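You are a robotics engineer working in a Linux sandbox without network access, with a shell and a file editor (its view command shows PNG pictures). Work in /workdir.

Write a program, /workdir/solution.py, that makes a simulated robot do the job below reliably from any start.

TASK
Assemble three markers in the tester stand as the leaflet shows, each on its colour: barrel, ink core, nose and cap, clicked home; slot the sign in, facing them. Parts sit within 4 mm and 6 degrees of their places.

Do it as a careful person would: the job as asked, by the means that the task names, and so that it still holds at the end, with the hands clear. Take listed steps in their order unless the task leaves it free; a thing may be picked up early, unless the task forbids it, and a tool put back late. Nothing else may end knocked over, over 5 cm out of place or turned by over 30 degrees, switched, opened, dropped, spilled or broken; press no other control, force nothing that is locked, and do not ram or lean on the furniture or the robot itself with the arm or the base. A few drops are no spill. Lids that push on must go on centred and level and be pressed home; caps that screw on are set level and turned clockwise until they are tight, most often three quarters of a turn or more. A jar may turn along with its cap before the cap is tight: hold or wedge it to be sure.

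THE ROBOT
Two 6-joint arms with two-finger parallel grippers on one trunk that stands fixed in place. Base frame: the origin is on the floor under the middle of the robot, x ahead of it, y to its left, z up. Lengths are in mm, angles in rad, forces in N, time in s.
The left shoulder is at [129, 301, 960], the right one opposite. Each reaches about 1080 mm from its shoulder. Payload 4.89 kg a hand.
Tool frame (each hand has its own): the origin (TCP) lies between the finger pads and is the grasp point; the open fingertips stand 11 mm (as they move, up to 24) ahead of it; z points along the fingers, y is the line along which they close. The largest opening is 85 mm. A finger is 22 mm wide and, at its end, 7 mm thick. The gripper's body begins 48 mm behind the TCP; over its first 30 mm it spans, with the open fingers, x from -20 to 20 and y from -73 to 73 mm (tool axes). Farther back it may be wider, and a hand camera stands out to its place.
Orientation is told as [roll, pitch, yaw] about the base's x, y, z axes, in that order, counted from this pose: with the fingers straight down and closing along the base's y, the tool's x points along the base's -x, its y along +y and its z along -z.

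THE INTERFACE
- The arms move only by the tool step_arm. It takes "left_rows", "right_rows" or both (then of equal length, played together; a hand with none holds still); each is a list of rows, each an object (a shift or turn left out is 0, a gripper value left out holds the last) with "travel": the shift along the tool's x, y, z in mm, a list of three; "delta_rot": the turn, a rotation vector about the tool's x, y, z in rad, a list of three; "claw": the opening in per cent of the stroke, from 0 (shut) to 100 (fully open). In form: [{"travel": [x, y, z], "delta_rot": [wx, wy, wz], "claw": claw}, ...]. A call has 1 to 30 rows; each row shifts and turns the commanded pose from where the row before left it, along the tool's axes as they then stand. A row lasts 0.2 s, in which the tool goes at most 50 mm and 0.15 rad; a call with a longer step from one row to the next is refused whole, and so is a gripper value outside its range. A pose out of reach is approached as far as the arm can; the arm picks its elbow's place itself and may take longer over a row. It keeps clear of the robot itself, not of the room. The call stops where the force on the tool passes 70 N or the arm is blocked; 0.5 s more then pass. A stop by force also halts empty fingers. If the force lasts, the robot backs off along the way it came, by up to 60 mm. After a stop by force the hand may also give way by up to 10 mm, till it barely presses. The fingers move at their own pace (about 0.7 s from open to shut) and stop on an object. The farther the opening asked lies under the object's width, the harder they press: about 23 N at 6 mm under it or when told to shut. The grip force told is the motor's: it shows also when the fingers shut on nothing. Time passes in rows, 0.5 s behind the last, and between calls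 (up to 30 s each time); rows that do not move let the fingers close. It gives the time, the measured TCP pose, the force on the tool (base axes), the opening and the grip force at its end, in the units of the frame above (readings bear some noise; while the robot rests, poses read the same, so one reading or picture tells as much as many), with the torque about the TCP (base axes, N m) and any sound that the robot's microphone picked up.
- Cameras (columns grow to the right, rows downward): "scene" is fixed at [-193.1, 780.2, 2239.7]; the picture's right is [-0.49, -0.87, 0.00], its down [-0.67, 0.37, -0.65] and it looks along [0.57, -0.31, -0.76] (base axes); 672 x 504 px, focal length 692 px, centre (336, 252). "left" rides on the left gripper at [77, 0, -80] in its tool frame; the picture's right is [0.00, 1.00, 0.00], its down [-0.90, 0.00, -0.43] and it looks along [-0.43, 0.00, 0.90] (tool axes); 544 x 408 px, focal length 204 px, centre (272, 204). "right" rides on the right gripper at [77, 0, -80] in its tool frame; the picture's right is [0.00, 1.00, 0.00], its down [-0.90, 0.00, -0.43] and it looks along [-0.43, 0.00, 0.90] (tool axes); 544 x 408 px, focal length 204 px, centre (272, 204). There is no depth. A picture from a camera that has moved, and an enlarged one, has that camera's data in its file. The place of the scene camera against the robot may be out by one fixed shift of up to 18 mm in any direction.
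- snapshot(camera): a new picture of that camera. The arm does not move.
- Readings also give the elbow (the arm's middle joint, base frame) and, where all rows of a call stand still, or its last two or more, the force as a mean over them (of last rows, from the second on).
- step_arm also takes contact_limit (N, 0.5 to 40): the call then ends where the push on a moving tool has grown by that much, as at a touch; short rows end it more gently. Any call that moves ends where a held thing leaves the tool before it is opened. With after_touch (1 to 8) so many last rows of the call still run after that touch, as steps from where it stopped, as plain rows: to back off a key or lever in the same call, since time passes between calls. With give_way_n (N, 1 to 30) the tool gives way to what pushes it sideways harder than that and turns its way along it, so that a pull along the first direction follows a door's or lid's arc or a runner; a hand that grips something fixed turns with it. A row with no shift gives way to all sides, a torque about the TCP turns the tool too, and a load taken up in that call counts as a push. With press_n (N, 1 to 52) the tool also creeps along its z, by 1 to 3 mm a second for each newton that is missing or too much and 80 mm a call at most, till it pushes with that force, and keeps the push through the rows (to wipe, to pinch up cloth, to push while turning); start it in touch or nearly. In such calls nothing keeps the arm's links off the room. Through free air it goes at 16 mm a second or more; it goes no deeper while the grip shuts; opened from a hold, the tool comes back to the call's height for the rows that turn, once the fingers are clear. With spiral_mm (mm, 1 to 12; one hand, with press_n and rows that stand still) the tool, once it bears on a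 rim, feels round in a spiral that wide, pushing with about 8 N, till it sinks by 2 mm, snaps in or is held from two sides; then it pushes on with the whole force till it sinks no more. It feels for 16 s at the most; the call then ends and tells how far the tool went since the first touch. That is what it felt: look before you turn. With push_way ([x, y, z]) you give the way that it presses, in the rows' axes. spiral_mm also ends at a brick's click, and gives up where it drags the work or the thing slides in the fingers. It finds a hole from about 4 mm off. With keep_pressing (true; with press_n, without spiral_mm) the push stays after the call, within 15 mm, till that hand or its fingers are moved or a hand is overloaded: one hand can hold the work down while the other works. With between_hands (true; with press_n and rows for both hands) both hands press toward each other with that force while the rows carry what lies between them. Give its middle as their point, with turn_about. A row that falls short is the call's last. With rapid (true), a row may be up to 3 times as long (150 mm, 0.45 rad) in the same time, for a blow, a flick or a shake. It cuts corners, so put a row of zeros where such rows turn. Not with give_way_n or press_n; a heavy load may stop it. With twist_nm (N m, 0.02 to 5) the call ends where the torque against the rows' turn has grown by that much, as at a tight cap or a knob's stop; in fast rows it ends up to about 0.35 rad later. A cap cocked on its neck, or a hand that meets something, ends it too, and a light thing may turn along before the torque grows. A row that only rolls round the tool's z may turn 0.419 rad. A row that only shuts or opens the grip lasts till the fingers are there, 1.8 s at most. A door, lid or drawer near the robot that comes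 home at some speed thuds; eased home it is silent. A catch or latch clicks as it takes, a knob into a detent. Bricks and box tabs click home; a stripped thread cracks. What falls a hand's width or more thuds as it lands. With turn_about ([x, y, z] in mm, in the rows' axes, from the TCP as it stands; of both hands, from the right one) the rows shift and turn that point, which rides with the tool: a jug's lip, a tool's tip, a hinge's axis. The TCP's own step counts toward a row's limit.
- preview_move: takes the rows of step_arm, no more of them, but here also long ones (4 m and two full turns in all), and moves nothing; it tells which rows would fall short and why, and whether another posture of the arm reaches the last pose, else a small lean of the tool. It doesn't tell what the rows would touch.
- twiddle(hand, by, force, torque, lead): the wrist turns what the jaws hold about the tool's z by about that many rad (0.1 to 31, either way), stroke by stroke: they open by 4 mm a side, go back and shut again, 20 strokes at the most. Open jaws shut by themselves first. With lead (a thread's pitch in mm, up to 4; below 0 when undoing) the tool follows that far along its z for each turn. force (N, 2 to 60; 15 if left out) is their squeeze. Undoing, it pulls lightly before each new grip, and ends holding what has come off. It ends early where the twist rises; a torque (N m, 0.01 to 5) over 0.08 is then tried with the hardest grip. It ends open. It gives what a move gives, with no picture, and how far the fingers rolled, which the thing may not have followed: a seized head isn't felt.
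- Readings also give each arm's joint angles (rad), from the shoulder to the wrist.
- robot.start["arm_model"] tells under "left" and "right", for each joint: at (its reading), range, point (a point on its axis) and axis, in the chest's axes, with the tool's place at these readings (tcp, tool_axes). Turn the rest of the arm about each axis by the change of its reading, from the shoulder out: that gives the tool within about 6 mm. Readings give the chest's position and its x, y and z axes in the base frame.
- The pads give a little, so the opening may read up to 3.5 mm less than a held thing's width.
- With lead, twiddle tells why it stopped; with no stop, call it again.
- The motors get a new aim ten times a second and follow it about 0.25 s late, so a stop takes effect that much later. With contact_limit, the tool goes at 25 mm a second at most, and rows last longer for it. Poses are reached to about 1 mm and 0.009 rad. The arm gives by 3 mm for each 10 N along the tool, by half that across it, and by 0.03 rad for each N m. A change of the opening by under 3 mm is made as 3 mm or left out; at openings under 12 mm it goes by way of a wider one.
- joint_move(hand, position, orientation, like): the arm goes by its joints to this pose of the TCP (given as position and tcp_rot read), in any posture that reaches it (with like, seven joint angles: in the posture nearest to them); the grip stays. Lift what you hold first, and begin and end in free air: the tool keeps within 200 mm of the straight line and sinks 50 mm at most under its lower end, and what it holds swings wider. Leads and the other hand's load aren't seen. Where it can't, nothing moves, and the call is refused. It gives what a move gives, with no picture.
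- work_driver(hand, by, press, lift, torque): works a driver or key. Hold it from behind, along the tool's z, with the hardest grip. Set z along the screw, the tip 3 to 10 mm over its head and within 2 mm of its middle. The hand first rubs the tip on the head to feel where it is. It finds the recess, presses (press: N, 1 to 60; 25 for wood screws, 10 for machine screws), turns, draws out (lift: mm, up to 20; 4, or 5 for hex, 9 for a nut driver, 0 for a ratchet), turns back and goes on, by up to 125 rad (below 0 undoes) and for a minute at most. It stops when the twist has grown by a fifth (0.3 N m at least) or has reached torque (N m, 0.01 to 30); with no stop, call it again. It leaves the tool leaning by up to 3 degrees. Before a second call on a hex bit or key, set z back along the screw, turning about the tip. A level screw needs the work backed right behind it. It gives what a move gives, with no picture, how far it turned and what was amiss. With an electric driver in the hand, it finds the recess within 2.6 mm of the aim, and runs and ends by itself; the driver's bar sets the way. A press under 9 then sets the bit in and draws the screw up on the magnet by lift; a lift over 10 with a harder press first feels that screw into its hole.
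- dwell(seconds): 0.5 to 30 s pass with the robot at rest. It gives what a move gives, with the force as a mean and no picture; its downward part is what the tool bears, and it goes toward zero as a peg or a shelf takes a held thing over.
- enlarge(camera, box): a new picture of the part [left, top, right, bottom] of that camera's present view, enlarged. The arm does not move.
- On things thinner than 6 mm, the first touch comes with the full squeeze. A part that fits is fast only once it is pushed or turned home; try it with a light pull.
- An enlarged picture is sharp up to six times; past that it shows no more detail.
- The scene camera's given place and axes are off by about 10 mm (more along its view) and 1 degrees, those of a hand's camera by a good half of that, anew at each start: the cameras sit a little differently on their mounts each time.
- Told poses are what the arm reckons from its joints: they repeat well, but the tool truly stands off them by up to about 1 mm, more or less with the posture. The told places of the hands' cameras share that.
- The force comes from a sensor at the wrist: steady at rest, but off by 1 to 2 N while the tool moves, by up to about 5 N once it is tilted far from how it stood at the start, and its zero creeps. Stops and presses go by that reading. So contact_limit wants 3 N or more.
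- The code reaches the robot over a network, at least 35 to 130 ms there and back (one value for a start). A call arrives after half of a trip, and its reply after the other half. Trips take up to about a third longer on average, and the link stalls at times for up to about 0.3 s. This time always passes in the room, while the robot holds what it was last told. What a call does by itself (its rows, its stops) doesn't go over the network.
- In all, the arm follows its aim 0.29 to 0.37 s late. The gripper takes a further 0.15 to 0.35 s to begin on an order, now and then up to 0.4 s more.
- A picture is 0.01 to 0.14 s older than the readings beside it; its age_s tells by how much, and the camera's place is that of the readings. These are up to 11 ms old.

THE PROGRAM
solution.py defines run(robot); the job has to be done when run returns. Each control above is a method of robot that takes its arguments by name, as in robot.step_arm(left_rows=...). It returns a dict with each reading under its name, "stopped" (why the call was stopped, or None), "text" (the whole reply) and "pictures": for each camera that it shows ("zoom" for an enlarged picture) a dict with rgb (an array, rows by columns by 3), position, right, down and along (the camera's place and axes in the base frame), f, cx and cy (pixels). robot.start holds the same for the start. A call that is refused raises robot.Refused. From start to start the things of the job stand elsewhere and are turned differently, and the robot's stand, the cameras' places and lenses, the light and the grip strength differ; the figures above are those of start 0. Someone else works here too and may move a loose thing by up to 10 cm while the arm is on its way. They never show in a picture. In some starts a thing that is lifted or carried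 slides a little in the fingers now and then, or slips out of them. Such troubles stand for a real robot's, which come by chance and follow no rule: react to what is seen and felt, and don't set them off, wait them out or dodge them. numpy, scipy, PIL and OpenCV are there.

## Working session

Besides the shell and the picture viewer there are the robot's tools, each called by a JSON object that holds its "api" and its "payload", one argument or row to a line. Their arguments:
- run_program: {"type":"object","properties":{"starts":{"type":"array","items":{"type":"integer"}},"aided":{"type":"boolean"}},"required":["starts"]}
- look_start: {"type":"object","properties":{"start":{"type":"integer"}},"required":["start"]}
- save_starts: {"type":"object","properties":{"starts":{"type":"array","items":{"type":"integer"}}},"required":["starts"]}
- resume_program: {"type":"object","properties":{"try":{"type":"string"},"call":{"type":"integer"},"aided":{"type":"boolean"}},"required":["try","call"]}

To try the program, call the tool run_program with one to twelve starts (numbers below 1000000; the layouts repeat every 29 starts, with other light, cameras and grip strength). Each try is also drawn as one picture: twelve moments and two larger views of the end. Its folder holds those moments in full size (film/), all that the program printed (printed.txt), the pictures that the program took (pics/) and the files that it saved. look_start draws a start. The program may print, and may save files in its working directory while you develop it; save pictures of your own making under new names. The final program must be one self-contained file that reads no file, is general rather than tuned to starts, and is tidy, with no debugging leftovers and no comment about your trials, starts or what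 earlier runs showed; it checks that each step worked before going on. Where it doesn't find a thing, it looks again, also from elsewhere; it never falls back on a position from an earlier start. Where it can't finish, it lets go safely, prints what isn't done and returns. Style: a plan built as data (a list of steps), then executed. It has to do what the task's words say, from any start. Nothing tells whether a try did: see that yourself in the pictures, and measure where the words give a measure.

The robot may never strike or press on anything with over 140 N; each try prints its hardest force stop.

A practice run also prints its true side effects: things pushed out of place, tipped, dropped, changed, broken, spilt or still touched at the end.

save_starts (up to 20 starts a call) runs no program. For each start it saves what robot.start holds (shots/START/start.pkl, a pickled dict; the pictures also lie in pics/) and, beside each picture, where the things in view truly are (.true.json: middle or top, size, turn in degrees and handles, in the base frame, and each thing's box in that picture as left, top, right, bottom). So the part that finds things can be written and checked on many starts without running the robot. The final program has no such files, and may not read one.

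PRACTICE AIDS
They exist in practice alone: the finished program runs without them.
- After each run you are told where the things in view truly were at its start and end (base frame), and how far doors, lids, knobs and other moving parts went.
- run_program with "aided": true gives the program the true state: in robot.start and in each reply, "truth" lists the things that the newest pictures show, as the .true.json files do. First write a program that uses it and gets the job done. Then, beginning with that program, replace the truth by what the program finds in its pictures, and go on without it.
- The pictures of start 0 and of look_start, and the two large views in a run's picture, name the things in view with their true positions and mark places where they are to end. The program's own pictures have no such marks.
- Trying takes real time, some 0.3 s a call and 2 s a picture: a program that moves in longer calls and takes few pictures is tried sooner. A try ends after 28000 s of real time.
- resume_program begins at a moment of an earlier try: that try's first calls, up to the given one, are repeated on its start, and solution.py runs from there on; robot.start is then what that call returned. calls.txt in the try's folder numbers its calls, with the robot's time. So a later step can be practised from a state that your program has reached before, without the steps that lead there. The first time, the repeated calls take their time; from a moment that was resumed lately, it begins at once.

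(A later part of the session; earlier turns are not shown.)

View /workdir/v/a.png

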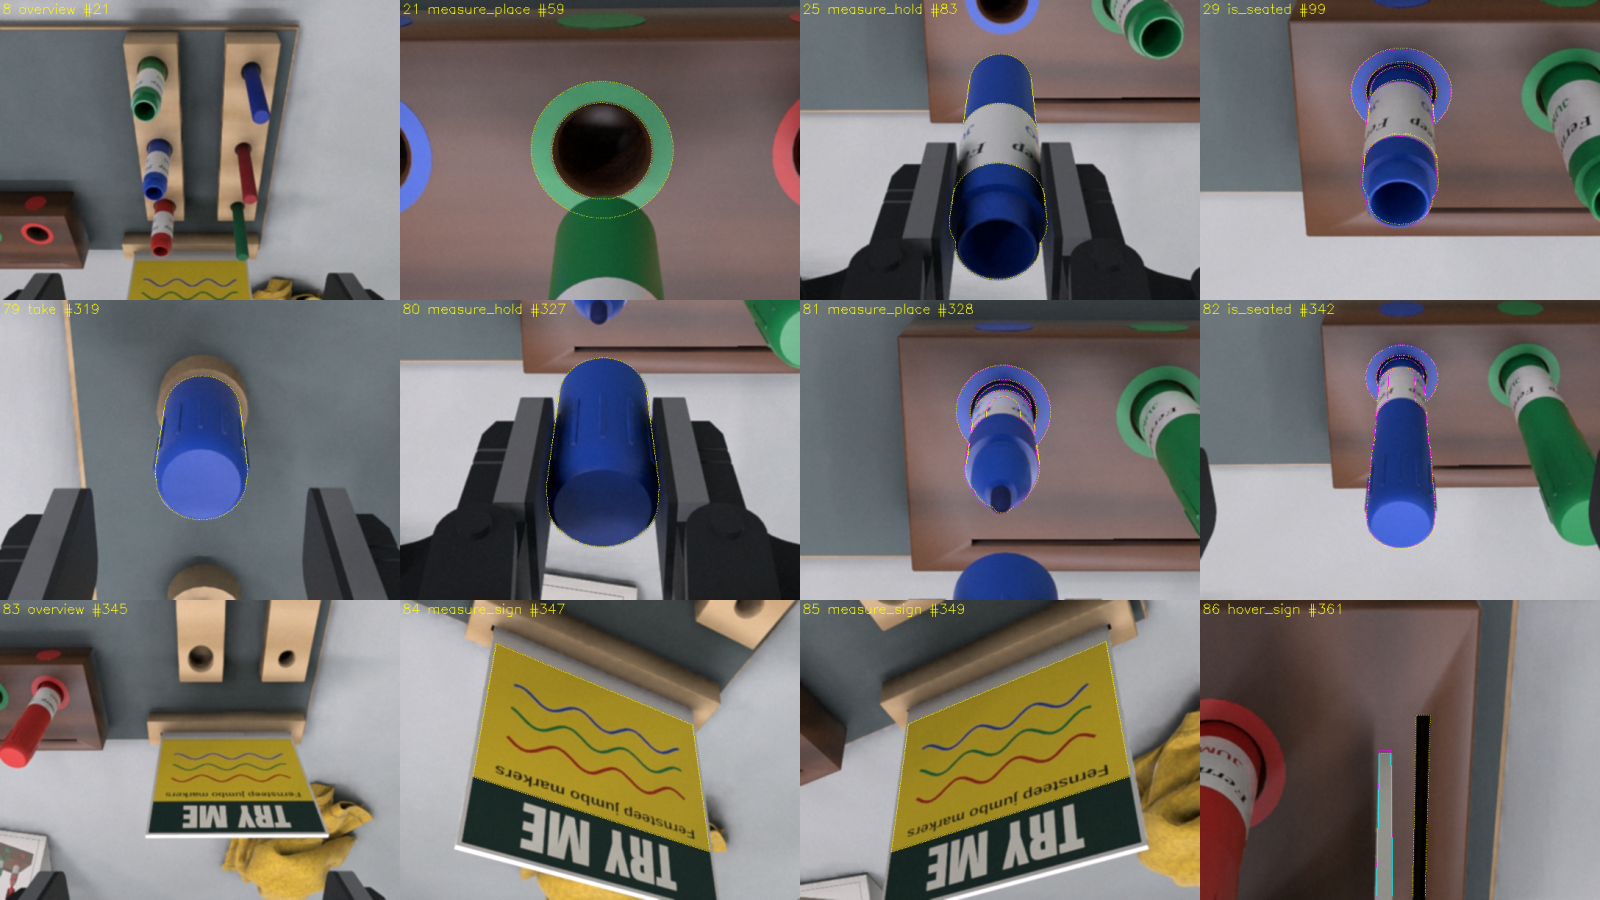

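```bash
cd /workdir && cat build.sh && wc -l src/*.py && cat src/a_kit.py
```

```text
#!/bin/sh
cd /workdir
cat src/a_kit.py src/b_vision.py src/c_hand.py src/d_job.py > solution.py
[ "$1" = final ] || cat src/z_debug.py $1 >> solution.py
python -m py_compile solution.py && wc -l solution.py
  136 src/a_kit.py
  215 src/b_vision.py
  151 src/c_hand.py
  457 src/d_job.py
   60 src/z_debug.py
 1019 total
"""Assemble three markers in the tester stand and slot the sign in behind them.

The left hand does the work, guided by its own camera, the wrist force and the
microphone. Lengths are in mm, angles in rad and forces in N.
"""
from collections import namedtuple
from itertools import chain, product

import cv2
import numpy as np
from scipy.ndimage import gaussian_filter1d, map_coordinates
from scipy.optimize import least_squares
from scipy.spatial.transform import Rotation

# ------------------------------------------------------------------ geometry

X, Y, UP = np.eye(3)
FINGERS_DOWN = np.diag([-1.0, 1.0, -1.0])


def unit(vector):
    return vector / np.linalg.norm(vector)


def turned(rotation_vector):
    return Rotation.from_rotvec(rotation_vector).as_matrix()


def turn_between(start, end):
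    """The rotation vector that takes one frame to another, in the first frame's axes."""
    return Rotation.from_matrix(start.T @ end).as_rotvec()


def frame_of(z, y):
    """The frame with this z axis whose y axis comes nearest to the given one."""
    x = unit(np.cross(y, z))
    return np.c_[x, np.cross(unit(z), x), unit(z)]


class Pose(namedtuple('Pose', 'origin frame')):
    """A place and three axes; a @ b is the pose b, given in the axes of a."""

    def __matmul__(self, other):
        return Pose(self.at(other.origin), self.frame @ other.frame)

    def at(self, points):
        return self.origin + np.asarray(points) @ self.frame.T

    def local(self, points):
        return (points - self.origin) @ self.frame

    def inverse(self):
        return Pose(self.local(np.zeros(3)), self.frame.T)

    def shifted(self, shift):
        return Pose(self.origin + shift, self.frame)


def offset(x=0.0, y=0.0, z=0.0, turn=(0, 0, 0)):
    return Pose(np.array([x, y, z], float), turned(turn))


# ------------------------------------------------------------------ the kit

# A shape is a list of convex sections, given by their corners in the thing's own axes.
Section = namedtuple('Section', 'corners surface')
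PLAIN, COLOURED, SHADED = range(3)


def round_section(*outline, surface=COLOURED):
    """A body of revolution from (height, radius) pairs."""
    angles = np.linspace(0, 2 * np.pi, 48, endpoint=False)
    return Section(np.array([(r * np.cos(a), r * np.sin(a), h) for h, r in outline for a in angles]),
                   surface)


def box_section(xs, ys, zs):
    return Section(np.array(list(product(xs, ys, zs)), float), COLOURED)


def cut(shape, low):
    """What is left of a shape above a height."""
    return [Section(np.maximum(corners, [-np.inf, -np.inf, low]), surface)
            for corners, surface in shape if corners[:, 2].max() > low]


COLOURS = ('red', 'green', 'blue')

# From the part's foot:  hidden, what its rack covers; tips, where the fingertips end on it;
#                        ledge, where fingertips can push on it.
# From the stand's top:  stored, its foot in the kit; entry, where the foot meets its place;
#                        seat, where the foot ends.
# click is the push that snaps it home.
Part = namedtuple('Part', 'name shape length width hidden tips stored entry seat click ledge',
                  defaults=(0, 0))

BARREL = Part('barrel',
              [round_section((0, 8.9), (1.6, 10.45), (39.4, 10.45)),
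               round_section((39.4, 10.47), (69.6, 10.47), surface=PLAIN),
               round_section((69.6, 10.45), (77.5, 10.45)),
               round_section((77.5, 8.55), (84.7, 8.55), (86, 7.25)),
               round_section((86, 6.5), surface=SHADED)],
              length=86, width=21, hidden=19, tips=58, stored=-39.6, entry=0, seat=-30)
CORE = Part('ink core',
            [round_section((0, 4.55), (1.55, 6.1), (92.45, 6.1), (94, 4.55))],
            length=94, width=12.4, hidden=19, tips=76, stored=-40.2, entry=56, seat=-26)
NOSE = Part('nose',
            [round_section((0, 10.45), (14, 10.45)),
             round_section((14, 8.15), (24, 8.15), (34, 4.2)),
             round_section((34, 2.45), (41, 2.45), (43.7, 1))],
            length=44, width=21, hidden=0, tips=3, stored=-32.6, entry=68, seat=48,
            click=22, ledge=14)
CAP = Part('cap',
           [round_section((0, 10.85), (36, 10.9), (40.5, 10.35), (42, 9.1))],
           length=42, width=22.2, hidden=0, tips=16, stored=-32.6, entry=92, seat=62,
           click=20, ledge=42)
PARTS = (BARREL, CORE, NOSE, CAP)

# The stand's axes start in its middle ring: x towards the slot, y along the row of rings.
RING_OUTER, RING_INNER, RING_PITCH = 17.1, 12.05, 58
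RING = [round_section((0, RING_OUTER)), round_section((0.01, RING_INNER), surface=PLAIN)]
SLOT_BEHIND, SLOT_LENGTH, SLOT_WIDTH, SLOT_DEPTH = 51.2, 141, 3.5, 30
SLOT = [box_section((-SLOT_WIDTH / 2, SLOT_WIDTH / 2), (-SLOT_LENGTH, 0), (0,))]

# The sign's axes start at the left end of its foot: x out of its back, z up its edge.
SIGN_WIDTH, SIGN_HEIGHT, SIGN_THICKNESS, SIGN_STORED = 140, 182, 2.8, -40.3
SIGN = [box_section((-SIGN_THICKNESS / 2, SIGN_THICKNESS / 2), (-SIGN_WIDTH, 0), (0, SIGN_HEIGHT))]
SIGN_PANEL = [box_section((-SIGN_THICKNESS / 2,), (2 - SIGN_WIDTH, -2), (35, 141))]


def station(parts):
    """The shape of one place in the stand with these parts in it."""
    return RING + cut([Section(corners + part.seat * UP, surface)
                       for part in parts for corners, surface in part.shape], 0.02)
```

```bash
cd /workdir && cat src/b_vision.py src/c_hand.py
```

```text
# ------------------------------------------------------------------ seeing

# How purely a pixel shows each colour, and the level from which it counts as that colour.
TINTS = {
    'red': (lambda r, g, b: (r - g - 0.8 * np.abs(g - b)) / (r + 10), 0.3),
    'green': (lambda r, g, b: (g - np.maximum(r, 0.7 * b + 0.3 * r)) / (g + 10), 0.17),
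    'blue': (lambda r, g, b: (b - 0.75 * g - 0.25 * r) / (b + 10), 0.25),
    'yellow': (lambda r, g, b: (g - b - np.abs(r - 1.15 * g)) / (g + 10), 0.35),
    'white': (lambda r, g, b: (np.minimum(g, b) - np.maximum(r - g, 0)) / 100, 0.6),
    'black': (lambda r, g, b: 1 - r / 60, 0.6),
}


def colour_cast(rgb):
    """The colour cast of a picture, from its grey surfaces."""
    rgb = rgb.astype(np.float32)
    level = rgb.mean(2)
    grey = (level > 40) & (level < 235) & (np.ptp(rgb, axis=2) < 0.3 * level)
    return np.median(rgb[grey] / level[grey][:, None], axis=0) if grey.any() else np.ones(3)


class View:
    """A picture with its camera, whose axes are the picture's right, down and along."""

    def __init__(self, rgb, camera, focal, centre):
        self.rgb, self.camera, self.focal, self.centre = rgb, camera, focal, centre
        self.size = rgb.shape[:2]
        self.tints, self.labelled = {}, {}

    def project(self, points):
        local = self.camera.local(points)
        return self.centre + self.focal * local[..., :2] / np.maximum(local[..., 2:], 1)

    def at_height(self, pixels, height):
        """Where the rays through these pixels meet a level plane."""
        eye, axes = self.camera
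        flat = (pixels - self.centre) / self.focal
        rays = np.concatenate([flat, np.ones_like(flat[..., :1])], -1) @ axes.T
        return eye + rays * (height - eye[2]) / np.minimum(rays[..., 2:], -0.05)

    def pixels_per_mm(self, point):
        return self.focal / max(self.camera.local(point)[2], 1)

    def within(self, pixels, margin=0):
        return ((pixels >= margin) & (pixels <= np.array(self.size[::-1]) - 1 - margin)).all(-1)

    def tint(self, colour):
        if colour not in self.tints:
            self.tints[colour] = TINTS[colour][0](*np.moveaxis(self.rgb, 2, 0))
        return self.tints[colour]

    def patches(self, colour):
        """The connected patches of a colour: their label picture, areas and middles."""
        if colour not in self.labelled:
            mask = (self.tint(colour) > TINTS[colour][1]).astype(np.uint8)
            _, labels, stats, middles = cv2.connectedComponentsWithStats(mask, connectivity=4)
            self.labelled[colour] = labels, stats[:, cv2.CC_STAT_AREA], middles
        return self.labelled[colour]

    def edges(self, colour, pixels, normals, span):
        """How far along each normal the colour ends, and whether it was seen to end."""
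        steps = np.arange(-span - 2, span + 2.01, 0.5)
        spots = pixels[:, None] + steps[:, None] * normals[:, None]
        tint, *rgb = (map_coordinates(plane, [spots[..., 1], spots[..., 0]], order=1, mode='nearest')
                      for plane in (self.tint(colour), *np.moveaxis(self.rgb, 2, 0)))
        fall = np.maximum(-gaussian_filter1d(tint, 2.5, order=1, mode='nearest'), 0)
        strength = fall ** 2 * (np.gradient(rgb, axis=2) ** 2).sum(0)
        peak = steps[strength.argmax(1)]
        weight = strength * (np.abs(steps - peak[:, None]) <= 1.5) + 1e-12
        seen = (fall.max(1) > 0.012) & (np.abs(peak) <= span)
        return (weight * steps).sum(1) / weight.sum(1), seen


def paint(view, shape, pose):
    """The mask of a shape's surfaces, and the rim of each section in space."""
    eye_height = pose.local(view.camera.origin)[2]
    mask, rims = np.zeros(view.size, np.uint8), []
    for corners, surface in sorted(shape, key=lambda s: -abs(s.corners[:, 2].mean() - eye_height)):
        points = pose.at(corners)
        pixels = np.clip(view.project(points), -20000, 20000).astype(np.float32)
        hull = cv2.convexHull(pixels, returnPoints=False)[:, 0]
        cv2.fillConvexPoly(mask, np.int32(np.round(pixels[hull] * 16)), surface, shift=4)
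        rims.append(points[hull])
    return mask, rims


def border(view, shape, pose):
    """Points in space at which a shape's colour ends, with outward normals in the picture."""
    mask, rims = paint(view, shape, pose)
    points, normals = [], []
    for rim in rims:
        rim = np.vstack([rim, rim[:1]])
        lengths = np.linalg.norm(np.diff(rim, axis=0), axis=1)
        run = np.r_[0, np.cumsum(lengths)]
        pitch = 2.5 / view.pixels_per_mm(rim.mean(0))
        marks = np.arange(pitch / 2, run[-1] - pitch / 2, pitch)
        before, here, after = (np.stack([np.interp(marks + lead * pitch, run, c) for c in rim.T], 1)
                               for lead in (-0.4, 0, 0.4))
        tangents = view.project(after) - view.project(before)
        points.append(here)
        normals.append(tangents[:, ::-1] * [1, -1] / (np.hypot(*tangents.T)[:, None] + 1e-9))
    points, normals = np.vstack(points), np.vstack(normals)
    pixels = view.project(points)
    inner, outer = (map_coordinates(mask, (pixels + lead * normals).T[::-1], order=0).astype(int)
                    for lead in (-1.5, 1.5))
    keep = (inner + outer == COLOURED) & view.within(pixels, 4)
    return points[keep], (normals * (inner - outer)[:, None])[keep]


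def overlap(view, colour, shape, pose):
    """How well a shape explains the colour patches that it touches, from 0 to 1."""
    mask, rims = paint(view, shape, pose)
    if view.within(view.project(np.vstack(rims))).mean() < 0.8:
        return 0.0
    labels, areas, _ = view.patches(colour)
    covered, shaded = (np.bincount(labels[mask == surface], minlength=len(areas))
                       for surface in (COLOURED, SHADED))
    return covered[1:].sum() / max(covered[0] + (areas - shaded)[1:][covered[1:] > 0].sum(), 1)


def refine(views, colour, shape, start, shift, turn=(0, 0, 0), pivot=(0, 0, 0), using=None,
           spans=(4, 2, 1)):
    """Fit a shape's outline to the colour edges in the views.

    shift and turn (about pivot) are the likely errors of start, in its own axes; using
    picks the outline's points that count; spans are the distances searched, pass by pass.
    Returns the pose and the share of the outline that lies on an edge.
    """
    slack = np.maximum(np.r_[shift, turn], 1e-5)
    pose, change, share = start, np.zeros(6), 0.0
    for span in spans:
        slopes, gaps, total = [], [], 0
        for view in views:
            points, normals = border(view, shape, pose)
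            keep = using(pose.local(points)) if using else np.ones(len(points), bool)
            if not keep.any():
                continue
            points, normals, total = points[keep], normals[keep], total + keep.sum()
            scale, pixels = view.pixels_per_mm(points.mean(0)), view.project(points)
            offsets, seen = view.edges(colour, pixels, normals, max(span * scale, 2))
            slope = np.stack([((view.project(points + axis) - pixels) * normals).sum(1)
                              for axis in start.frame.T], 1) / scale
            levers = (points - pose.at(pivot)) @ start.frame
            slopes.append(np.c_[slope, np.cross(levers, slope)][seen])
            gaps.append(offsets[seen] / scale)
        if sum(map(len, gaps)) < 3:
            return start, 0.0
        slopes, gaps, step = np.vstack(slopes), np.concatenate(gaps), np.zeros(6)
        for width in np.geomspace(2 * span, span / 4, 7):
            weight = 400 / len(gaps) / (1 + ((gaps - slopes @ step) / width) ** 2) ** 2
            step = np.linalg.solve((slopes.T * weight) @ slopes + np.diag(slack ** -2),
                                   (slopes.T * weight) @ gaps - change / slack ** 2)
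        change += step
        pose = start @ offset(*(change[:3] + pivot), turn=change[3:]) @ offset(*np.negative(pivot))
        share = (np.abs(gaps - slopes @ step) < 0.6).sum() / total
    return pose, share


def search(view, colour, shape, height, frames, turn=(0, 0, 0)):
    """The (overlap, pose) pairs of a shape with its origin at this height, the best first."""
    _, areas, middles = view.patches(colour)
    centres = [section.corners.mean(0) for section in shape if section.surface == COLOURED]
    found = []
    for area, middle in zip(areas[1:], middles[1:]):
        if area < 20 or area / view.pixels_per_mm(view.at_height(middle, height)) ** 2 < 40:
            continue
        guesses = [Pose(view.at_height(middle, height + (frame @ centre)[2]) - frame @ centre, frame)
                   for frame in frames for centre in centres]
        scores = [overlap(view, colour, shape, guess) for guess in guesses]
        for best in np.argsort(scores)[::-1][:2]:
            if scores[best] > 0.25:
                level = 10 * (np.abs(guesses[best].frame[2]) < 0.7)
                pose, _ = refine([view], colour, shape, guesses[best], level, turn,
                                 np.mean(centres, 0), spans=(8, 4, 2))
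                found.append((overlap(view, colour, shape, pose), pose))
    return sorted(found, key=lambda item: -item[0])


def solve_mount(views, stand, places):
    """The camera's error on its mount and the stand's pose, from views of the empty rings.

    Also returns the scatter of the rings' edges round that solution.
    """
    edges = []
    for view, colour in product(views, COLOURS):
        matches = search(view, colour, RING, stand.origin[2], [stand.frame])
        if not matches:
            continue
        ring, share = refine([view], colour, RING, matches[0][1], (20, 20, 20))
        if share > 0.6:
            points, normals = border(view, RING, ring)
            pixels = view.project(points)
            offsets, seen = view.edges(colour, pixels, normals, 3)
            outer = np.linalg.norm(points - ring.origin, axis=1) > (RING_OUTER + RING_INNER) / 2
            edges.append((view, colour, (pixels + offsets[:, None] * normals)[seen], outer[seen]))
    if len(edges) < 2 * len(views):
        return offset(), stand, np.inf

    def poses(x):
        return offset(*x[:3], turn=x[3:6]), stand @ offset(*x[6:9], turn=x[9] * UP)

    def misfit(x):
        error, base = poses(x)
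        gaps = []
        for view, colour, pixels, outer in edges:
            centre = base.at(places[colour] * Y)
            true_view = View(view.rgb, view.camera @ error, view.focal, view.centre)
            radii = np.linalg.norm(true_view.at_height(pixels, centre[2]) - centre, axis=1)
            gaps.append(radii - np.where(outer, RING_OUTER + x[10], RING_INNER + x[11]))
        return np.concatenate(gaps)

    fit = least_squares(misfit, np.zeros(12), loss='soft_l1', f_scale=0.2, x_scale='jac')
    return (*poses(fit.x), np.percentile(np.abs(fit.fun), 95))


# ------------------------------------------------------------------ the hand

STROKE, TIP_AHEAD, FINGER_HALF_WIDTH = 85, 24, 11
WRIST_BEHIND, WRIST_LINK, WRIST_ASIDE = 242, 100, 134
EASY_STRETCH, FULL_STRETCH = 803, 815


class Trouble(Exception):
    """Something did not go as it should."""


def tip_drop(frame):
    """How far the lowest corner of the nearly shut fingers lies under the tool point."""
    return TIP_AHEAD * abs(frame[2, 2]) + FINGER_HALF_WIDTH * abs(frame[2, 0])


class Hand:
    """One arm with its gripper and camera. Every move starts from the measured pose."""

    def __init__(self, robot, side):
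        self.robot, self.side = robot, side
        start = robot.start
        self.snaps = 0
        self.read(start)
        self.shoulder = (np.array(start['chest position'])
                         + np.array(start['arm_model'][side]['point'][0]) @ np.array(start['chest axes']))
        picture = start['pictures'][side]
        self.lens = picture['f'], np.array([picture['cx'], picture['cy']]), picture['rgb'].shape[1::-1]
        self.told_mount = self.pose.inverse() @ self.camera_of(picture)
        self.mount = self.told_mount
        self.cast = colour_cast(picture['rgb'])

    @staticmethod
    def camera_of(picture):
        return Pose(np.array(picture['position'], float),
                    frame_of(np.array(picture['along'], float), np.array(picture['down'], float)))

    def read(self, reply):
        angles = reply[self.side + '_tcp_rot']
        self.pose = Pose(np.array(reply[self.side + '_position'], float),
                         Rotation.from_euler('xyz', angles).as_matrix() @ FINGERS_DOWN)
        self.opening = reply[self.side + '_grip_width']
        self.snaps += any(line.startswith('heard') and ('snap' in line or 'click' in line)
                          for line in reply['text'].splitlines())

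    def play(self, rows, **options):
        """Run the rows; returns whether they ran to their end."""
        for first in range(0, len(rows), 30):
            reply = self.robot.step_arm(**{self.side + '_rows': rows[first:first + 30]}, **options)
            self.read(reply)
            if reply['stopped']:
                return False
        return True

    def stretch(self, pose):
        """How far the wrist lies from the shoulder at this pose of the tool."""
        wrist = pose.at(-WRIST_BEHIND * UP) - self.shoulder
        heading = (np.arctan2(wrist[1], wrist[0])
                   + np.arcsin(min(WRIST_ASIDE / np.hypot(*wrist[:2]), 1)))
        aside = turned(heading * UP) @ Y
        link = unit(np.cross(pose.frame[:, 2], aside))
        return np.linalg.norm(wrist + WRIST_ASIDE * aside - WRIST_LINK * link)

    def reachable(self, pose):
        """The pose, drawn towards the shoulder as far as the arm needs."""
        while self.stretch(pose) > EASY_STRETCH:
            pose = pose.shifted(10 * unit(self.shoulder - pose.origin) * [1, 1, 0])
        return pose

    def rows_to(self, pose, step, about=offset()):
        """Rows that take the pose `about`, which rides with the tool, straight to its goal."""
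        start, end = self.pose @ about, pose @ about
        turn = turn_between(start.frame, end.frame)
        count = int(1 + max(np.linalg.norm(pose.origin - self.pose.origin) / step,
                            np.linalg.norm(turn) / 0.13))
        rows, last = [], self.pose
        for share in np.linspace(0, 1, count + 1)[1:]:
            here = Pose(start.origin + share * (end.origin - start.origin),
                        start.frame @ turned(share * turn)) @ about.inverse()
            rows.append({'travel': last.local(here.origin).tolist(),
                         'delta_rot': turn_between(last.frame, here.frame).tolist()})
            last = here
        return rows

    def move(self, pose, step=40, opening=None):
        """Go through free air and come to rest."""
        if self.stretch(pose) > FULL_STRETCH:
            raise Trouble('a place that the hand has to go to is out of reach')
        for _ in range(3):
            rows = self.rows_to(pose, step) + [{'travel': [0, 0, 0]}] * 2
            if opening is not None:
                rows[0]['claw'] = 100 * opening / STROKE
            if not self.play(rows):
                raise Trouble('a move was stopped on its way')
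            if np.linalg.norm(self.pose.origin - pose.origin) < 3.5:
                return
        raise Trouble('the arm does not get to where it is sent')

    def rise(self, height, step=25):
        """Go straight up to a height, if the hand is under it."""
        if self.pose.origin[2] < height - 2:
            self.move(self.pose.shifted((height - self.pose.origin[2]) * UP), step)

    def settle(self, pose, about=offset(), tolerance=0.3):
        """Move, then trim the place until the pose `about`, riding with the tool, is exact."""
        self.move(pose, step=15)
        for _ in range(6):
            error = pose.at(about.origin) - self.pose.at(about.origin)
            twist = turn_between(self.pose.frame, pose.frame)
            twist *= np.abs(twist) > 0.006
            if np.hypot(*error[:2]) < tolerance and abs(error[2]) < 0.8 and not twist.any():
                return
            travel = self.pose.frame.T @ error - np.cross(twist, about.origin)
            self.play([{'travel': (0.7 * travel).tolist(), 'delta_rot': (0.7 * twist).tolist()}]
                      + [{'travel': [0, 0, 0]}] * 2)

    def feel(self, pose, limit=4, step=3, about=offset()):
        """Go slowly and stop at a touch; returns whether the way was free."""
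        return self.play(self.rows_to(pose, step, about), contact_limit=limit)

    def press(self, force, rows=10):
        """Push straight down."""
        self.play([{'travel': [0, 0, 0]}] * rows, press_n=force,
                  push_way=(self.pose.frame.T @ -UP).tolist())

    def grip(self, opening):
        self.play([{'claw': 100 * opening / STROKE}])

    def look(self, point=None, field=None):
        """A picture; with a point, one enlarged to show `field` mm round it from top to bottom."""
        if point is None:
            picture = self.robot.snapshot(camera=self.side)['pictures'][self.side]
        else:
            focal, centre, size = self.lens
            local = (self.pose @ self.mount).local(point)
            depth = max(local[2], 30)
            box = np.array(size) * np.clip(field * focal / depth / size[1], 1 / 6, 1)
            corner = np.clip(centre + focal * local[:2] / depth - box / 2, 0, size - box)
            picture = self.robot.enlarge(camera=self.side,
                                         box=[int(v) for v in (*corner, *(corner + box))])['pictures']['zoom']
        self.pose = Pose(self.pose.origin, self.camera_of(picture).frame @ self.told_mount.frame.T)
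        rgb = cv2.GaussianBlur(picture['rgb'].astype(np.float32), (0, 0), 0.8) / self.cast
        return View(rgb, self.pose @ self.mount, picture['f'],
                    np.array([picture['cx'], picture['cy']]) - 0.5)

    def aimed(self, point, frame, distance, rise=0.0):
        """The tool pose that puts a point this far before the camera, `rise` over its axis."""
        ray = self.mount.at(distance * unit(np.array([0, -rise, 1])))
        return Pose(point - frame @ ray, frame)
```

```bash
cd /workdir && cat src/d_job.py
```

```text
# ------------------------------------------------------------------ the job

# Heights of the tool point over the stand's top: clear of the sign, and for looking round.
CRUISE, LOOKOUT = 185, 250
# Where to look for the stand, from the left shoulder, and for other things, from the stand.
STAND_LOOKOUTS = [(600, -120, 100), (720, -120, 100), (600, -400, 100), (600, 160, 100), (400, -120, 100)]
KIT_LOOKOUTS = [(-90, 240), (-90, -240), (-90, 0), (-230, 150), (-230, -150), (40, 200), (40, -200),
                (-90, 450), (-90, -450), (-330, 0)]
# Views of the rings for the camera's mount: turn of the tool, distance, shift along the row.
MOUNT_VIEWS = [((0, 0, 0), 280, 110), ((0, 0, 0), 280, -110), ((0, 0, 0), 190, 0),
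               ((0, 0, 1.4), 200, 0), ((0, 0, -1.4), 200, 0), ((0, -0.4, 0), 190, 0),
               ((0.25, 0, 0), 190, 0)]
# Where to try in turn when a part does not go in at the place that was measured.
NUDGES = [(0, 0), (0, 0), (0.9, 0), (-0.9, 0), (0, 0.9), (0, -0.9), (1.8, 0), (-1.8, 0),
          (1.2, 1.2), (-1.2, -1.2), (1.2, -1.2), (-1.2, 1.2)]
SIGN_NUDGES = [0, 0, 0.6, -0.6, 1.2, -1.2, 1.8, -1.8]


class Lost(Trouble):
    """The thing is not in the fingers, or not where it was put."""


class Job:
    def __init__(self, robot):
        self.hand, self.spare_hand = Hand(robot, 'left'), Hand(robot, 'right')
        self.stand = None                       # the stand's pose
        self.places = {}                        # each ring's place along the stand
        self.fitted = {colour: [] for colour in COLOURS}
        self.overviews = []
        self.hold = None                        # the held thing's pose in the tool's axes
        self.taken_at = None                    # the tool's pose when it was taken

    # -------------------------------------------------------------- looking round

    def level(self, height):
        return self.stand.origin[2] + height

    def at_level(self, pose, height):
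        return pose.shifted((self.level(height) - pose.origin[2]) * UP)

    def place(self, colour):
        return self.stand @ offset(y=self.places[colour])

    def travel(self, pose, opening=None):
        """Go to a pose by way of a height that clears the kit."""
        self.hand.rise(min(self.level(CRUISE), pose.origin[2]))
        self.hand.move(pose, opening=opening)

    def overview(self, point):
        """A wide, slanting picture of a point's surroundings, which is also kept."""
        frame = self.stand.frame @ turned(-0.35 * Y) @ FINGERS_DOWN
        self.travel(self.hand.reachable(self.hand.aimed(point, frame, 380, rise=0.2)),
                    None if self.hold else STROKE)
        self.overviews = [self.hand.look(point, 300)] + self.overviews[:3]
        return self.overviews[0]

    def look_round(self, near=None):
        """Wide pictures of the table, one by one; from a point outwards if one is given."""
        points = [self.stand.at((x, y, -30)) for x, y in KIT_LOOKOUTS]
        if near is not None:
            points = [near] + sorted(points, key=lambda point: np.linalg.norm(point - near))
        return map(self.overview, points)

    def spot_stand(self, view, height):
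        """Take the stand's pose from a view, if three places stand in a row in it."""
        options = [[pose.origin for score, pose
                    in search(view, colour, station(self.fitted[colour]), height, [np.eye(3)])[:4]
                    if score > 0.45] for colour in COLOURS]
        for rings in map(np.array, product(*options)):
            middle = rings.mean(0)
            frame = frame_of(UP, np.linalg.svd(rings - middle)[2][0])
            if frame[:, 0] @ (middle - self.hand.shoulder) < 0:
                frame = frame @ turned(np.pi * UP)
            across, along, _ = ((rings - middle) @ frame).T
            if np.abs(across).max() < 4 and np.abs(np.sort(along) / RING_PITCH - [-1, 0, 1]).max() < 0.12:
                if self.stand is None:
                    eye = view.camera.origin
                    middle = eye + (middle - eye) * 2 * RING_PITCH / np.ptp(along)
                self.stand = Pose(middle, frame)
                self.places = dict(zip(COLOURS, np.round(along / RING_PITCH) * RING_PITCH))
                return True
        return False

    def find_stand_again(self):
        for view in self.look_round(self.stand.origin):
            if self.spot_stand(view, self.level(0)):
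                return
        raise Trouble('the stand is not to be seen')

    def measure_place(self, colour):
        """The pose of what stands in a place, with the stand's pose brought up to date."""
        shape, guess = station(self.fitted[colour]), self.place(colour)
        top = max(corners[:, 2].max() for corners, _ in shape)
        view = self.hand.look(guess.at(top / 2 * UP), 60 + top / 3)
        ring, share = refine([view], colour, shape, guess, (6, 6, 0), spans=(6, 3, 1),
                             using=lambda p: np.hypot(p[:, 0], p[:, 1]) > RING_OUTER - 1)
        if share < 0.6:
            return None
        self.stand = self.stand.shifted(ring.origin - guess.origin)
        if not self.fitted[colour]:
            return ring
        return refine([view], colour, shape, ring, (0.6, 0.6, 0.3), (0.01, 0.01, 0),
                      using=lambda p: p[:, 2] > 35, spans=(2.5, 1))[0]

    # -------------------------------------------------------------- getting ready

    def park(self):
        """Take the right hand out of the way."""
        spare = self.spare_hand
        spare.move(Pose(spare.shoulder + [390, -30, 140], FINGERS_DOWN))

    def find_stand(self):
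        hand = self.hand
        for spot in STAND_LOOKOUTS:
            hand.rise(hand.shoulder[2] + spot[2])
            hand.move(Pose(hand.shoulder + spot, FINGERS_DOWN), opening=STROKE)
            ahead = hand.pose.origin + [120, 0, -260]
            view = hand.look(ahead, 400)
            if any(self.spot_stand(view, view.camera.origin[2] - depth)
                   for depth in (340, 290, 400, 250, 470)):
                return
        raise Trouble('the stand is not to be seen')

    def calibrate(self):
        """Find how the camera sits on the hand, and the stand's exact pose with it."""
        hand = self.hand
        for _ in range(3):
            views = []
            for turn, distance, shift in MOUNT_VIEWS:
                frame = self.stand.frame @ turned(turn) @ FINGERS_DOWN
                hand.move(hand.reachable(hand.aimed(self.stand.at(shift * Y), frame, distance)))
                views.append(hand.look(self.stand.origin, 170))
            error, stand, scatter = solve_mount(views, self.stand, self.places)
            if scatter < 0.6:
                hand.mount, self.stand = hand.mount @ error, stand
                return
            self.find_stand_again()
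        raise Trouble('the views of the rings do not agree')

    # -------------------------------------------------------------- markers

    def spot_part(self, view, part, colour):
        """The places at which a view seems to show this part standing, the likeliest first."""
        matches = {kind.name: search(view, colour, cut(kind.shape, kind.hidden),
                                     self.level(kind.stored), [self.stand.frame])
                   for kind in PARTS if abs(kind.length - part.length) < 15}
        return [pose for score, pose in matches[part.name]
                if score > 0.65 and not any(
                    rival > score and np.linalg.norm(other.origin - pose.origin) < 35
                    for found in matches.values() for rival, other in found)]

    def sightings(self, part, colour):
        """Places at which a part is seen: in the wide pictures at hand, then in new ones."""
        for view in chain(self.overviews, self.look_round()):
            yield from self.spot_part(view, part, colour)

    def carry_height(self, part):
        """The height of a carried part's foot: clear of the markers as far as they are built."""
        return part.seat + part.length + 20

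    def grip_for(self, part, pose, colour):
        """The tool's pose in the part's axes, leaning as little as the reach allows."""
        hover = self.place(colour) @ offset(x=8, z=self.carry_height(part))
        for lean in np.arange(0, 0.75, 0.05):
            frame = turned(-lean * Y) @ FINGERS_DOWN
            grip = Pose(np.array([-15 * np.sin(lean), 0, part.tips + tip_drop(frame)]), frame)
            if max(self.hand.stretch(self.at_level(pose @ grip, CRUISE)),
                   self.hand.stretch(hover @ grip)) < EASY_STRETCH:
                return grip
        return None

    def take(self, part, colour, pose):
        """Pick a standing part up after two closer looks; returns whether it is held."""
        hand = self.hand
        grip = self.grip_for(part, pose, colour)
        if grip is None:
            return False
        hand.rise(self.level(CRUISE))
        for height, field in ((CRUISE, 100), (part.stored + part.length + TIP_AHEAD + 16, 75)):
            hand.move(self.at_level(pose @ grip, height), opening=part.width + 20)
            view = hand.look(pose.at(0.6 * part.length * UP), field)
            pose, share = refine([view], colour, cut(part.shape, part.hidden), pose, (4, 4, 0.3),
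                                 (0.003, 0.003, 0), part.length * UP,
                                 using=lambda p: p[:, 2] > 1.2 * part.hidden - 1)
            if share < 0.6:
                return False
        if not hand.feel(pose @ grip, limit=6, step=5):
            return False
        hand.settle(pose @ grip, tolerance=0.6)
        hand.grip(0)
        if abs(hand.opening - part.width) > 3.5:
            hand.grip(part.width + 20)
            return False
        self.hold, self.taken_at = hand.pose.inverse() @ pose, hand.pose
        hand.move(hand.pose.shifted(25 * UP), step=10)
        return True

    def check_held(self, width):
        if self.hand.opening < 0.6 * width:
            self.hold = None
            raise Lost('it slipped out of the fingers')

    def measure_hold(self, part, colour):
        """Bring the part's pose in the fingers up to date."""
        self.check_held(part.width)
        guess = self.hand.pose @ self.hold
        view = self.hand.look(guess.at(0.55 * part.length * UP), 50 + part.length / 3)
        pivot = (part.tips + 10) * UP
        pose, share = refine([view], colour, part.shape, guess, (3, 2, 3), (0.003, 0.02, 0), pivot)
        if share < 0.7:
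            for drop, tilt in product((0, 10), (-0.3, -0.1, 0.1, 0.3)):
                start = guess @ offset(z=pivot[2] - drop, turn=tilt * Y) @ offset(z=-pivot[2])
                other, other_share = refine([view], colour, part.shape, start, (8, 2, 10),
                                            (0.003, 0.2, 0), pivot, spans=(8, 4, 2, 1))
                if other_share > share + 0.05:
                    pose, share = other, other_share
        self.hold = self.hand.pose.inverse() @ pose

    def foot_height(self):
        return self.hand.pose.at(self.hold.origin)[2] - self.level(0)

    def hover(self, part, colour, height):
        """Hold the part over its place and measure both; returns the point of entry."""
        for _ in range(3):
            tool = self.place(colour) @ offset(x=8, z=height) @ self.hold.inverse()
            self.hand.rise(tool.origin[2])
            self.hand.move(tool)
            self.measure_hold(part, colour)
            target = self.measure_place(colour)
            if target:
                return Pose(target.at(part.entry * UP), self.stand.frame)
            self.find_stand_again()
            height = self.carry_height(part)
        raise Trouble('its place in the stand is not to be made out')

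    def lower_in(self, part, entry):
        """Lower the part from a point of entry; returns whether it went all the way."""
        hand = self.hand
        hand.settle(entry.shifted(2.5 * UP) @ self.hold.inverse(), self.hold)
        tips = hand.pose.origin[2] - tip_drop(hand.pose.frame) - self.level(self.foot_height())
        goal = part.seat - 1.5 if part.click else max(part.seat - 1.5, part.entry + 2.5 - tips)
        for force in (0, 8):
            if force:
                hand.press(force, rows=4)
            hand.feel(hand.pose.shifted(min(goal - self.foot_height(), -0.1) * UP))
            self.check_held(part.width)
            if self.foot_height() < goal + 5:
                return True
        return False

    def let_go(self, width):
        self.hand.grip(width + 20)
        self.hold = None

    def click_home(self, part, entry, snaps):
        """Press a part on till it snaps: held, and if need be with the fingertips on top."""
        hand = self.hand
        if hand.snaps == snaps:
            hand.press(part.click)
        self.let_go(part.width)
        for force in (part.click + 4, part.click + 12):
            if hand.snaps == snaps:
                hand.rise(self.level(part.seat + part.length + TIP_AHEAD + 10))
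                above = offset(z=part.seat - part.entry + part.ledge + TIP_AHEAD + 4)
                hand.settle(entry @ above @ Pose(np.zeros(3), FINGERS_DOWN))
                hand.grip(0)
                hand.press(force)
                self.let_go(part.width)
        if hand.snaps == snaps:
            raise Trouble('it does not click home')

    def is_seated(self, part, colour):
        """Whether a slanting look shows the part at its height on the parts before it."""
        hand = self.hand
        before = [p for p in self.fitted[colour] if p is not part]
        shape, top = station(before + [part]), part.seat + part.length
        hand.rise(self.level(self.carry_height(part) + TIP_AHEAD))
        hand.move(self.place(colour) @ Pose(np.array([-40, 0, top + 20 + TIP_AHEAD]), FINGERS_DOWN),
                  opening=STROKE)
        view = hand.look(self.place(colour).at(0.6 * top * UP), 60 + top / 2)
        below, _ = refine([view], colour, shape, self.place(colour), (3, 3, 0),
                          using=lambda p: (35 < p[:, 2]) & (p[:, 2] < 47) if before else p[:, 2] < 0.015)
        pose, share = refine([view], colour, shape, below, (0.05, 1, 10), spans=(5, 2, 1),
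                             using=lambda p: p[:, 2] > max(part.entry + 3, top - 15))
        return share > 0.5 and abs(pose.origin[2] - below.origin[2]) < 4

    def insert(self, part, colour):
        snaps = self.hand.snaps
        self.hand.rise(self.hand.pose.origin[2] + self.carry_height(part) - self.foot_height())
        entry = self.hover(part, colour, self.carry_height(part))
        for nudge in NUDGES:
            if any(nudge) or abs(self.foot_height() - part.entry - 35) > 15:
                entry = self.hover(part, colour, part.entry + 35)
            if self.lower_in(part, entry @ offset(*nudge)):
                break
        else:
            raise Trouble('it does not go into its place')
        if part.click:
            self.click_home(part, entry, snaps)
        else:
            self.let_go(part.width)

    def fit(self, part, colour):
        """Fetch one part and seat it in the place of its colour."""
        for _ in range(4):
            if not any(self.take(part, colour, pose) for pose in self.sightings(part, colour)):
                raise Trouble('it is nowhere to be taken')
            try:
                self.insert(part, colour)
            except Lost as trouble:
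                print(f'{colour} {part.name}: {trouble}')
            if self.is_seated(part, colour):
                self.fitted[colour].append(part)
                return
        raise Trouble('it does not stay in its place')

    # -------------------------------------------------------------- the sign

    def measure_sign(self, guess):
        """The sign's pose from two views of its yellow panel, or None."""
        middle, views = guess.at((0, -SIGN_WIDTH / 2, 90)), []
        for swing in (0.45, -0.45):
            frame = guess.frame @ turned(swing * UP) @ turned(-0.55 * Y) @ FINGERS_DOWN
            self.travel(self.hand.reachable(self.hand.aimed(middle, frame, 320, rise=0.25)), STROKE)
            views.append(self.hand.look(middle, 170))
        pose, share = refine(views, 'yellow', SIGN_PANEL, guess, (10, 10, 1), (0.01, 0.1, 0.1),
                             guess.local(middle), spans=(12, 6, 3, 1))
        return pose if share > 0.7 else None

    def find_sign(self):
        frames = [self.stand.frame @ turned(yaw * UP) for yaw in (0, -0.4, 0.4)]
        for view in self.look_round(self.stand.at((50, 200, 20))):
            matches = search(view, 'yellow', SIGN_PANEL, self.level(SIGN_STORED), frames, (0, 0.05, 0.3))
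            pose = matches and matches[0][0] > 0.55 and self.measure_sign(matches[0][1])
            if pose:
                return pose
        raise Trouble('the sign is not to be seen')

    def slot(self):
        """The left end of the slot."""
        return self.stand @ offset(SLOT_BEHIND, SLOT_LENGTH / 2)

    def take_sign(self):
        """Take the sign by its upper left corner, with the tool slanting to suit the reach."""
        hand = self.hand
        pose = self.find_sign()
        grips = [Pose(np.array([0, -20, SIGN_HEIGHT - 35.0]), turned(-slant * X) @ frame_of(-UP, X))
                 for slant in np.arange(0.1, 0.45, 0.05)]
        grip = min(grips, key=lambda g: max(hand.stretch(pose @ offset(z=30) @ g),
                                            hand.stretch(self.slot() @ offset(turn=-0.02 * Y) @ g)))
        hand.move(pose @ offset(-40, -70, 80) @ grip, opening=34)
        hand.move(pose @ offset(0, -70, 75) @ grip)
        if not hand.feel(pose @ grip, limit=5, step=5):
            raise Trouble('the fingers do not get round the sign')
        hand.settle(pose @ grip, tolerance=0.4)
        hand.grip(0)
        held = hand.pose.inverse() @ pose
        self.hold = Pose(held.origin * [1, 0, 1], frame_of(held.frame[:, 2] * [1, 0, 1], held.frame[:, 1] * [1, 0, 1]))
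        self.taken_at = hand.pose
        self.check_held(SIGN_THICKNESS)
        hand.move(hand.pose.shifted(30 * pose.frame[:, 2]), step=8)

    def hover_sign(self):
        """Hold the sign before the slot and measure both; returns the slot's left end."""
        hand = self.hand
        hand.move(self.slot() @ offset(-9, -3, 12, turn=-0.04 * Y) @ self.hold.inverse(), step=25)
        self.check_held(SIGN_THICKNESS)
        view = hand.look(self.slot().at((-4, -8, 0)), 60)
        slot, share = refine([view], 'black', SLOT, self.slot(), (3, 3, 0), using=lambda p: p[:, 1] > -20,
                             spans=(3, 1.5, 1))
        sign, sides = refine([view], 'white', SIGN, hand.pose @ self.hold, (2, 0, 0), spans=(3, 1),
                         using=lambda p: (p[:, 1] > -0.1) & (p[:, 2] > 1) & (p[:, 2] < 30))
        sign, end = refine([view], 'white', SIGN, sign, (0, 20, 0), spans=(12, 2),
                         using=lambda p: (p[:, 1] > -0.1) & (p[:, 2] < 0.1))
        self.hold = hand.pose.inverse() @ sign
        return slot

    def lower_sign(self, slot):
        """Dip the left corner into the slot, draw it to the end, level the sign and sink it."""
        hand = self.hand

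        def tool(inside, height, roll):
            return slot @ offset(0, -inside, height, turn=(-roll, -0.02, 0)) @ self.hold.inverse()

        hand.settle(tool(2.5, 2, 0.05), self.hold, tolerance=0.25)
        way = [(2.5, -4, 0.05), (0.2, -4, 0.05), (0.2, -6, 0), (0.4, -SLOT_DEPTH - 1.5, 0)]
        for inside, height, roll in way:
            hand.feel(tool(inside, height, roll), limit=4, step=2, about=self.hold)
            self.check_held(SIGN_THICKNESS)
            if self.foot_height() > height + (4 if height < -10 else 2):
                return False
        return True

    def slot_sign(self):
        hand = self.hand
        self.take_sign()
        lifted = hand.pose @ self.hold
        hand.move(self.at_level(lifted @ offset(-5, -35), 14) @ self.hold.inverse(), step=15)
        for nudge in SIGN_NUDGES:
            if self.lower_sign(self.hover_sign() @ offset(nudge)):
                break
            hand.move(hand.pose.shifted((8 - self.foot_height()) * UP), step=5)
        else:
            raise Trouble('it does not go into the slot')
        hand.grip(25)
        self.hold = None
        hand.move(hand.reachable(hand.pose @ offset(z=-30)), step=15)
        hand.move(hand.reachable(hand.pose.shifted(45 * UP)), step=15)

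    # -------------------------------------------------------------- the end

    def put_down(self):
        """Set what is held down where it was taken, and open the fingers."""
        hand = self.hand
        height = max(self.level(CRUISE), self.taken_at.origin[2])
        hand.move(hand.reachable(hand.pose.shifted(max(height - hand.pose.origin[2], 0) * UP)))
        hand.move(hand.reachable(self.taken_at.shifted((height - self.taken_at.origin[2]) * UP)))
        hand.feel(self.taken_at, step=5)
        self.let_go(hand.opening)

    def withdraw(self):
        hand = self.hand
        if self.stand is not None:
            hand.move(hand.reachable(self.at_level(hand.pose, LOOKOUT)))
            back = Pose(self.stand.at((-250, 0, LOOKOUT)), self.stand.frame @ FINGERS_DOWN)
            hand.move(hand.reachable(back), opening=STROKE)


Step = namedtuple('Step', 'what action arguments', defaults=((),))

PLAN = [
    Step('park the right hand', Job.park),
    Step('find the stand', Job.find_stand),
    Step('calibrate the camera on the rings', Job.calibrate),
    *(Step(f'fit the {colour} {part.name}', Job.fit, (part, colour))
      for part in PARTS for colour in COLOURS),
    Step('slot the sign in', Job.slot_sign),
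]


def run(robot):
    job = Job(robot)
    for number, step in enumerate(PLAN):
        try:
            step.action(job, *step.arguments)
        except (Trouble, robot.Refused) as trouble:
            print(f'Could not {step.what}: {trouble}.')
            print('Not done: ' + '; '.join(later.what for later in PLAN[number:]) + '.')
            break
    else:
        print('All steps done.')
    try:
        if job.hold:
            job.put_down()
        job.withdraw()
    except (Trouble, robot.Refused) as trouble:
        print(f'Could not clear the hand: {trouble}.')
```

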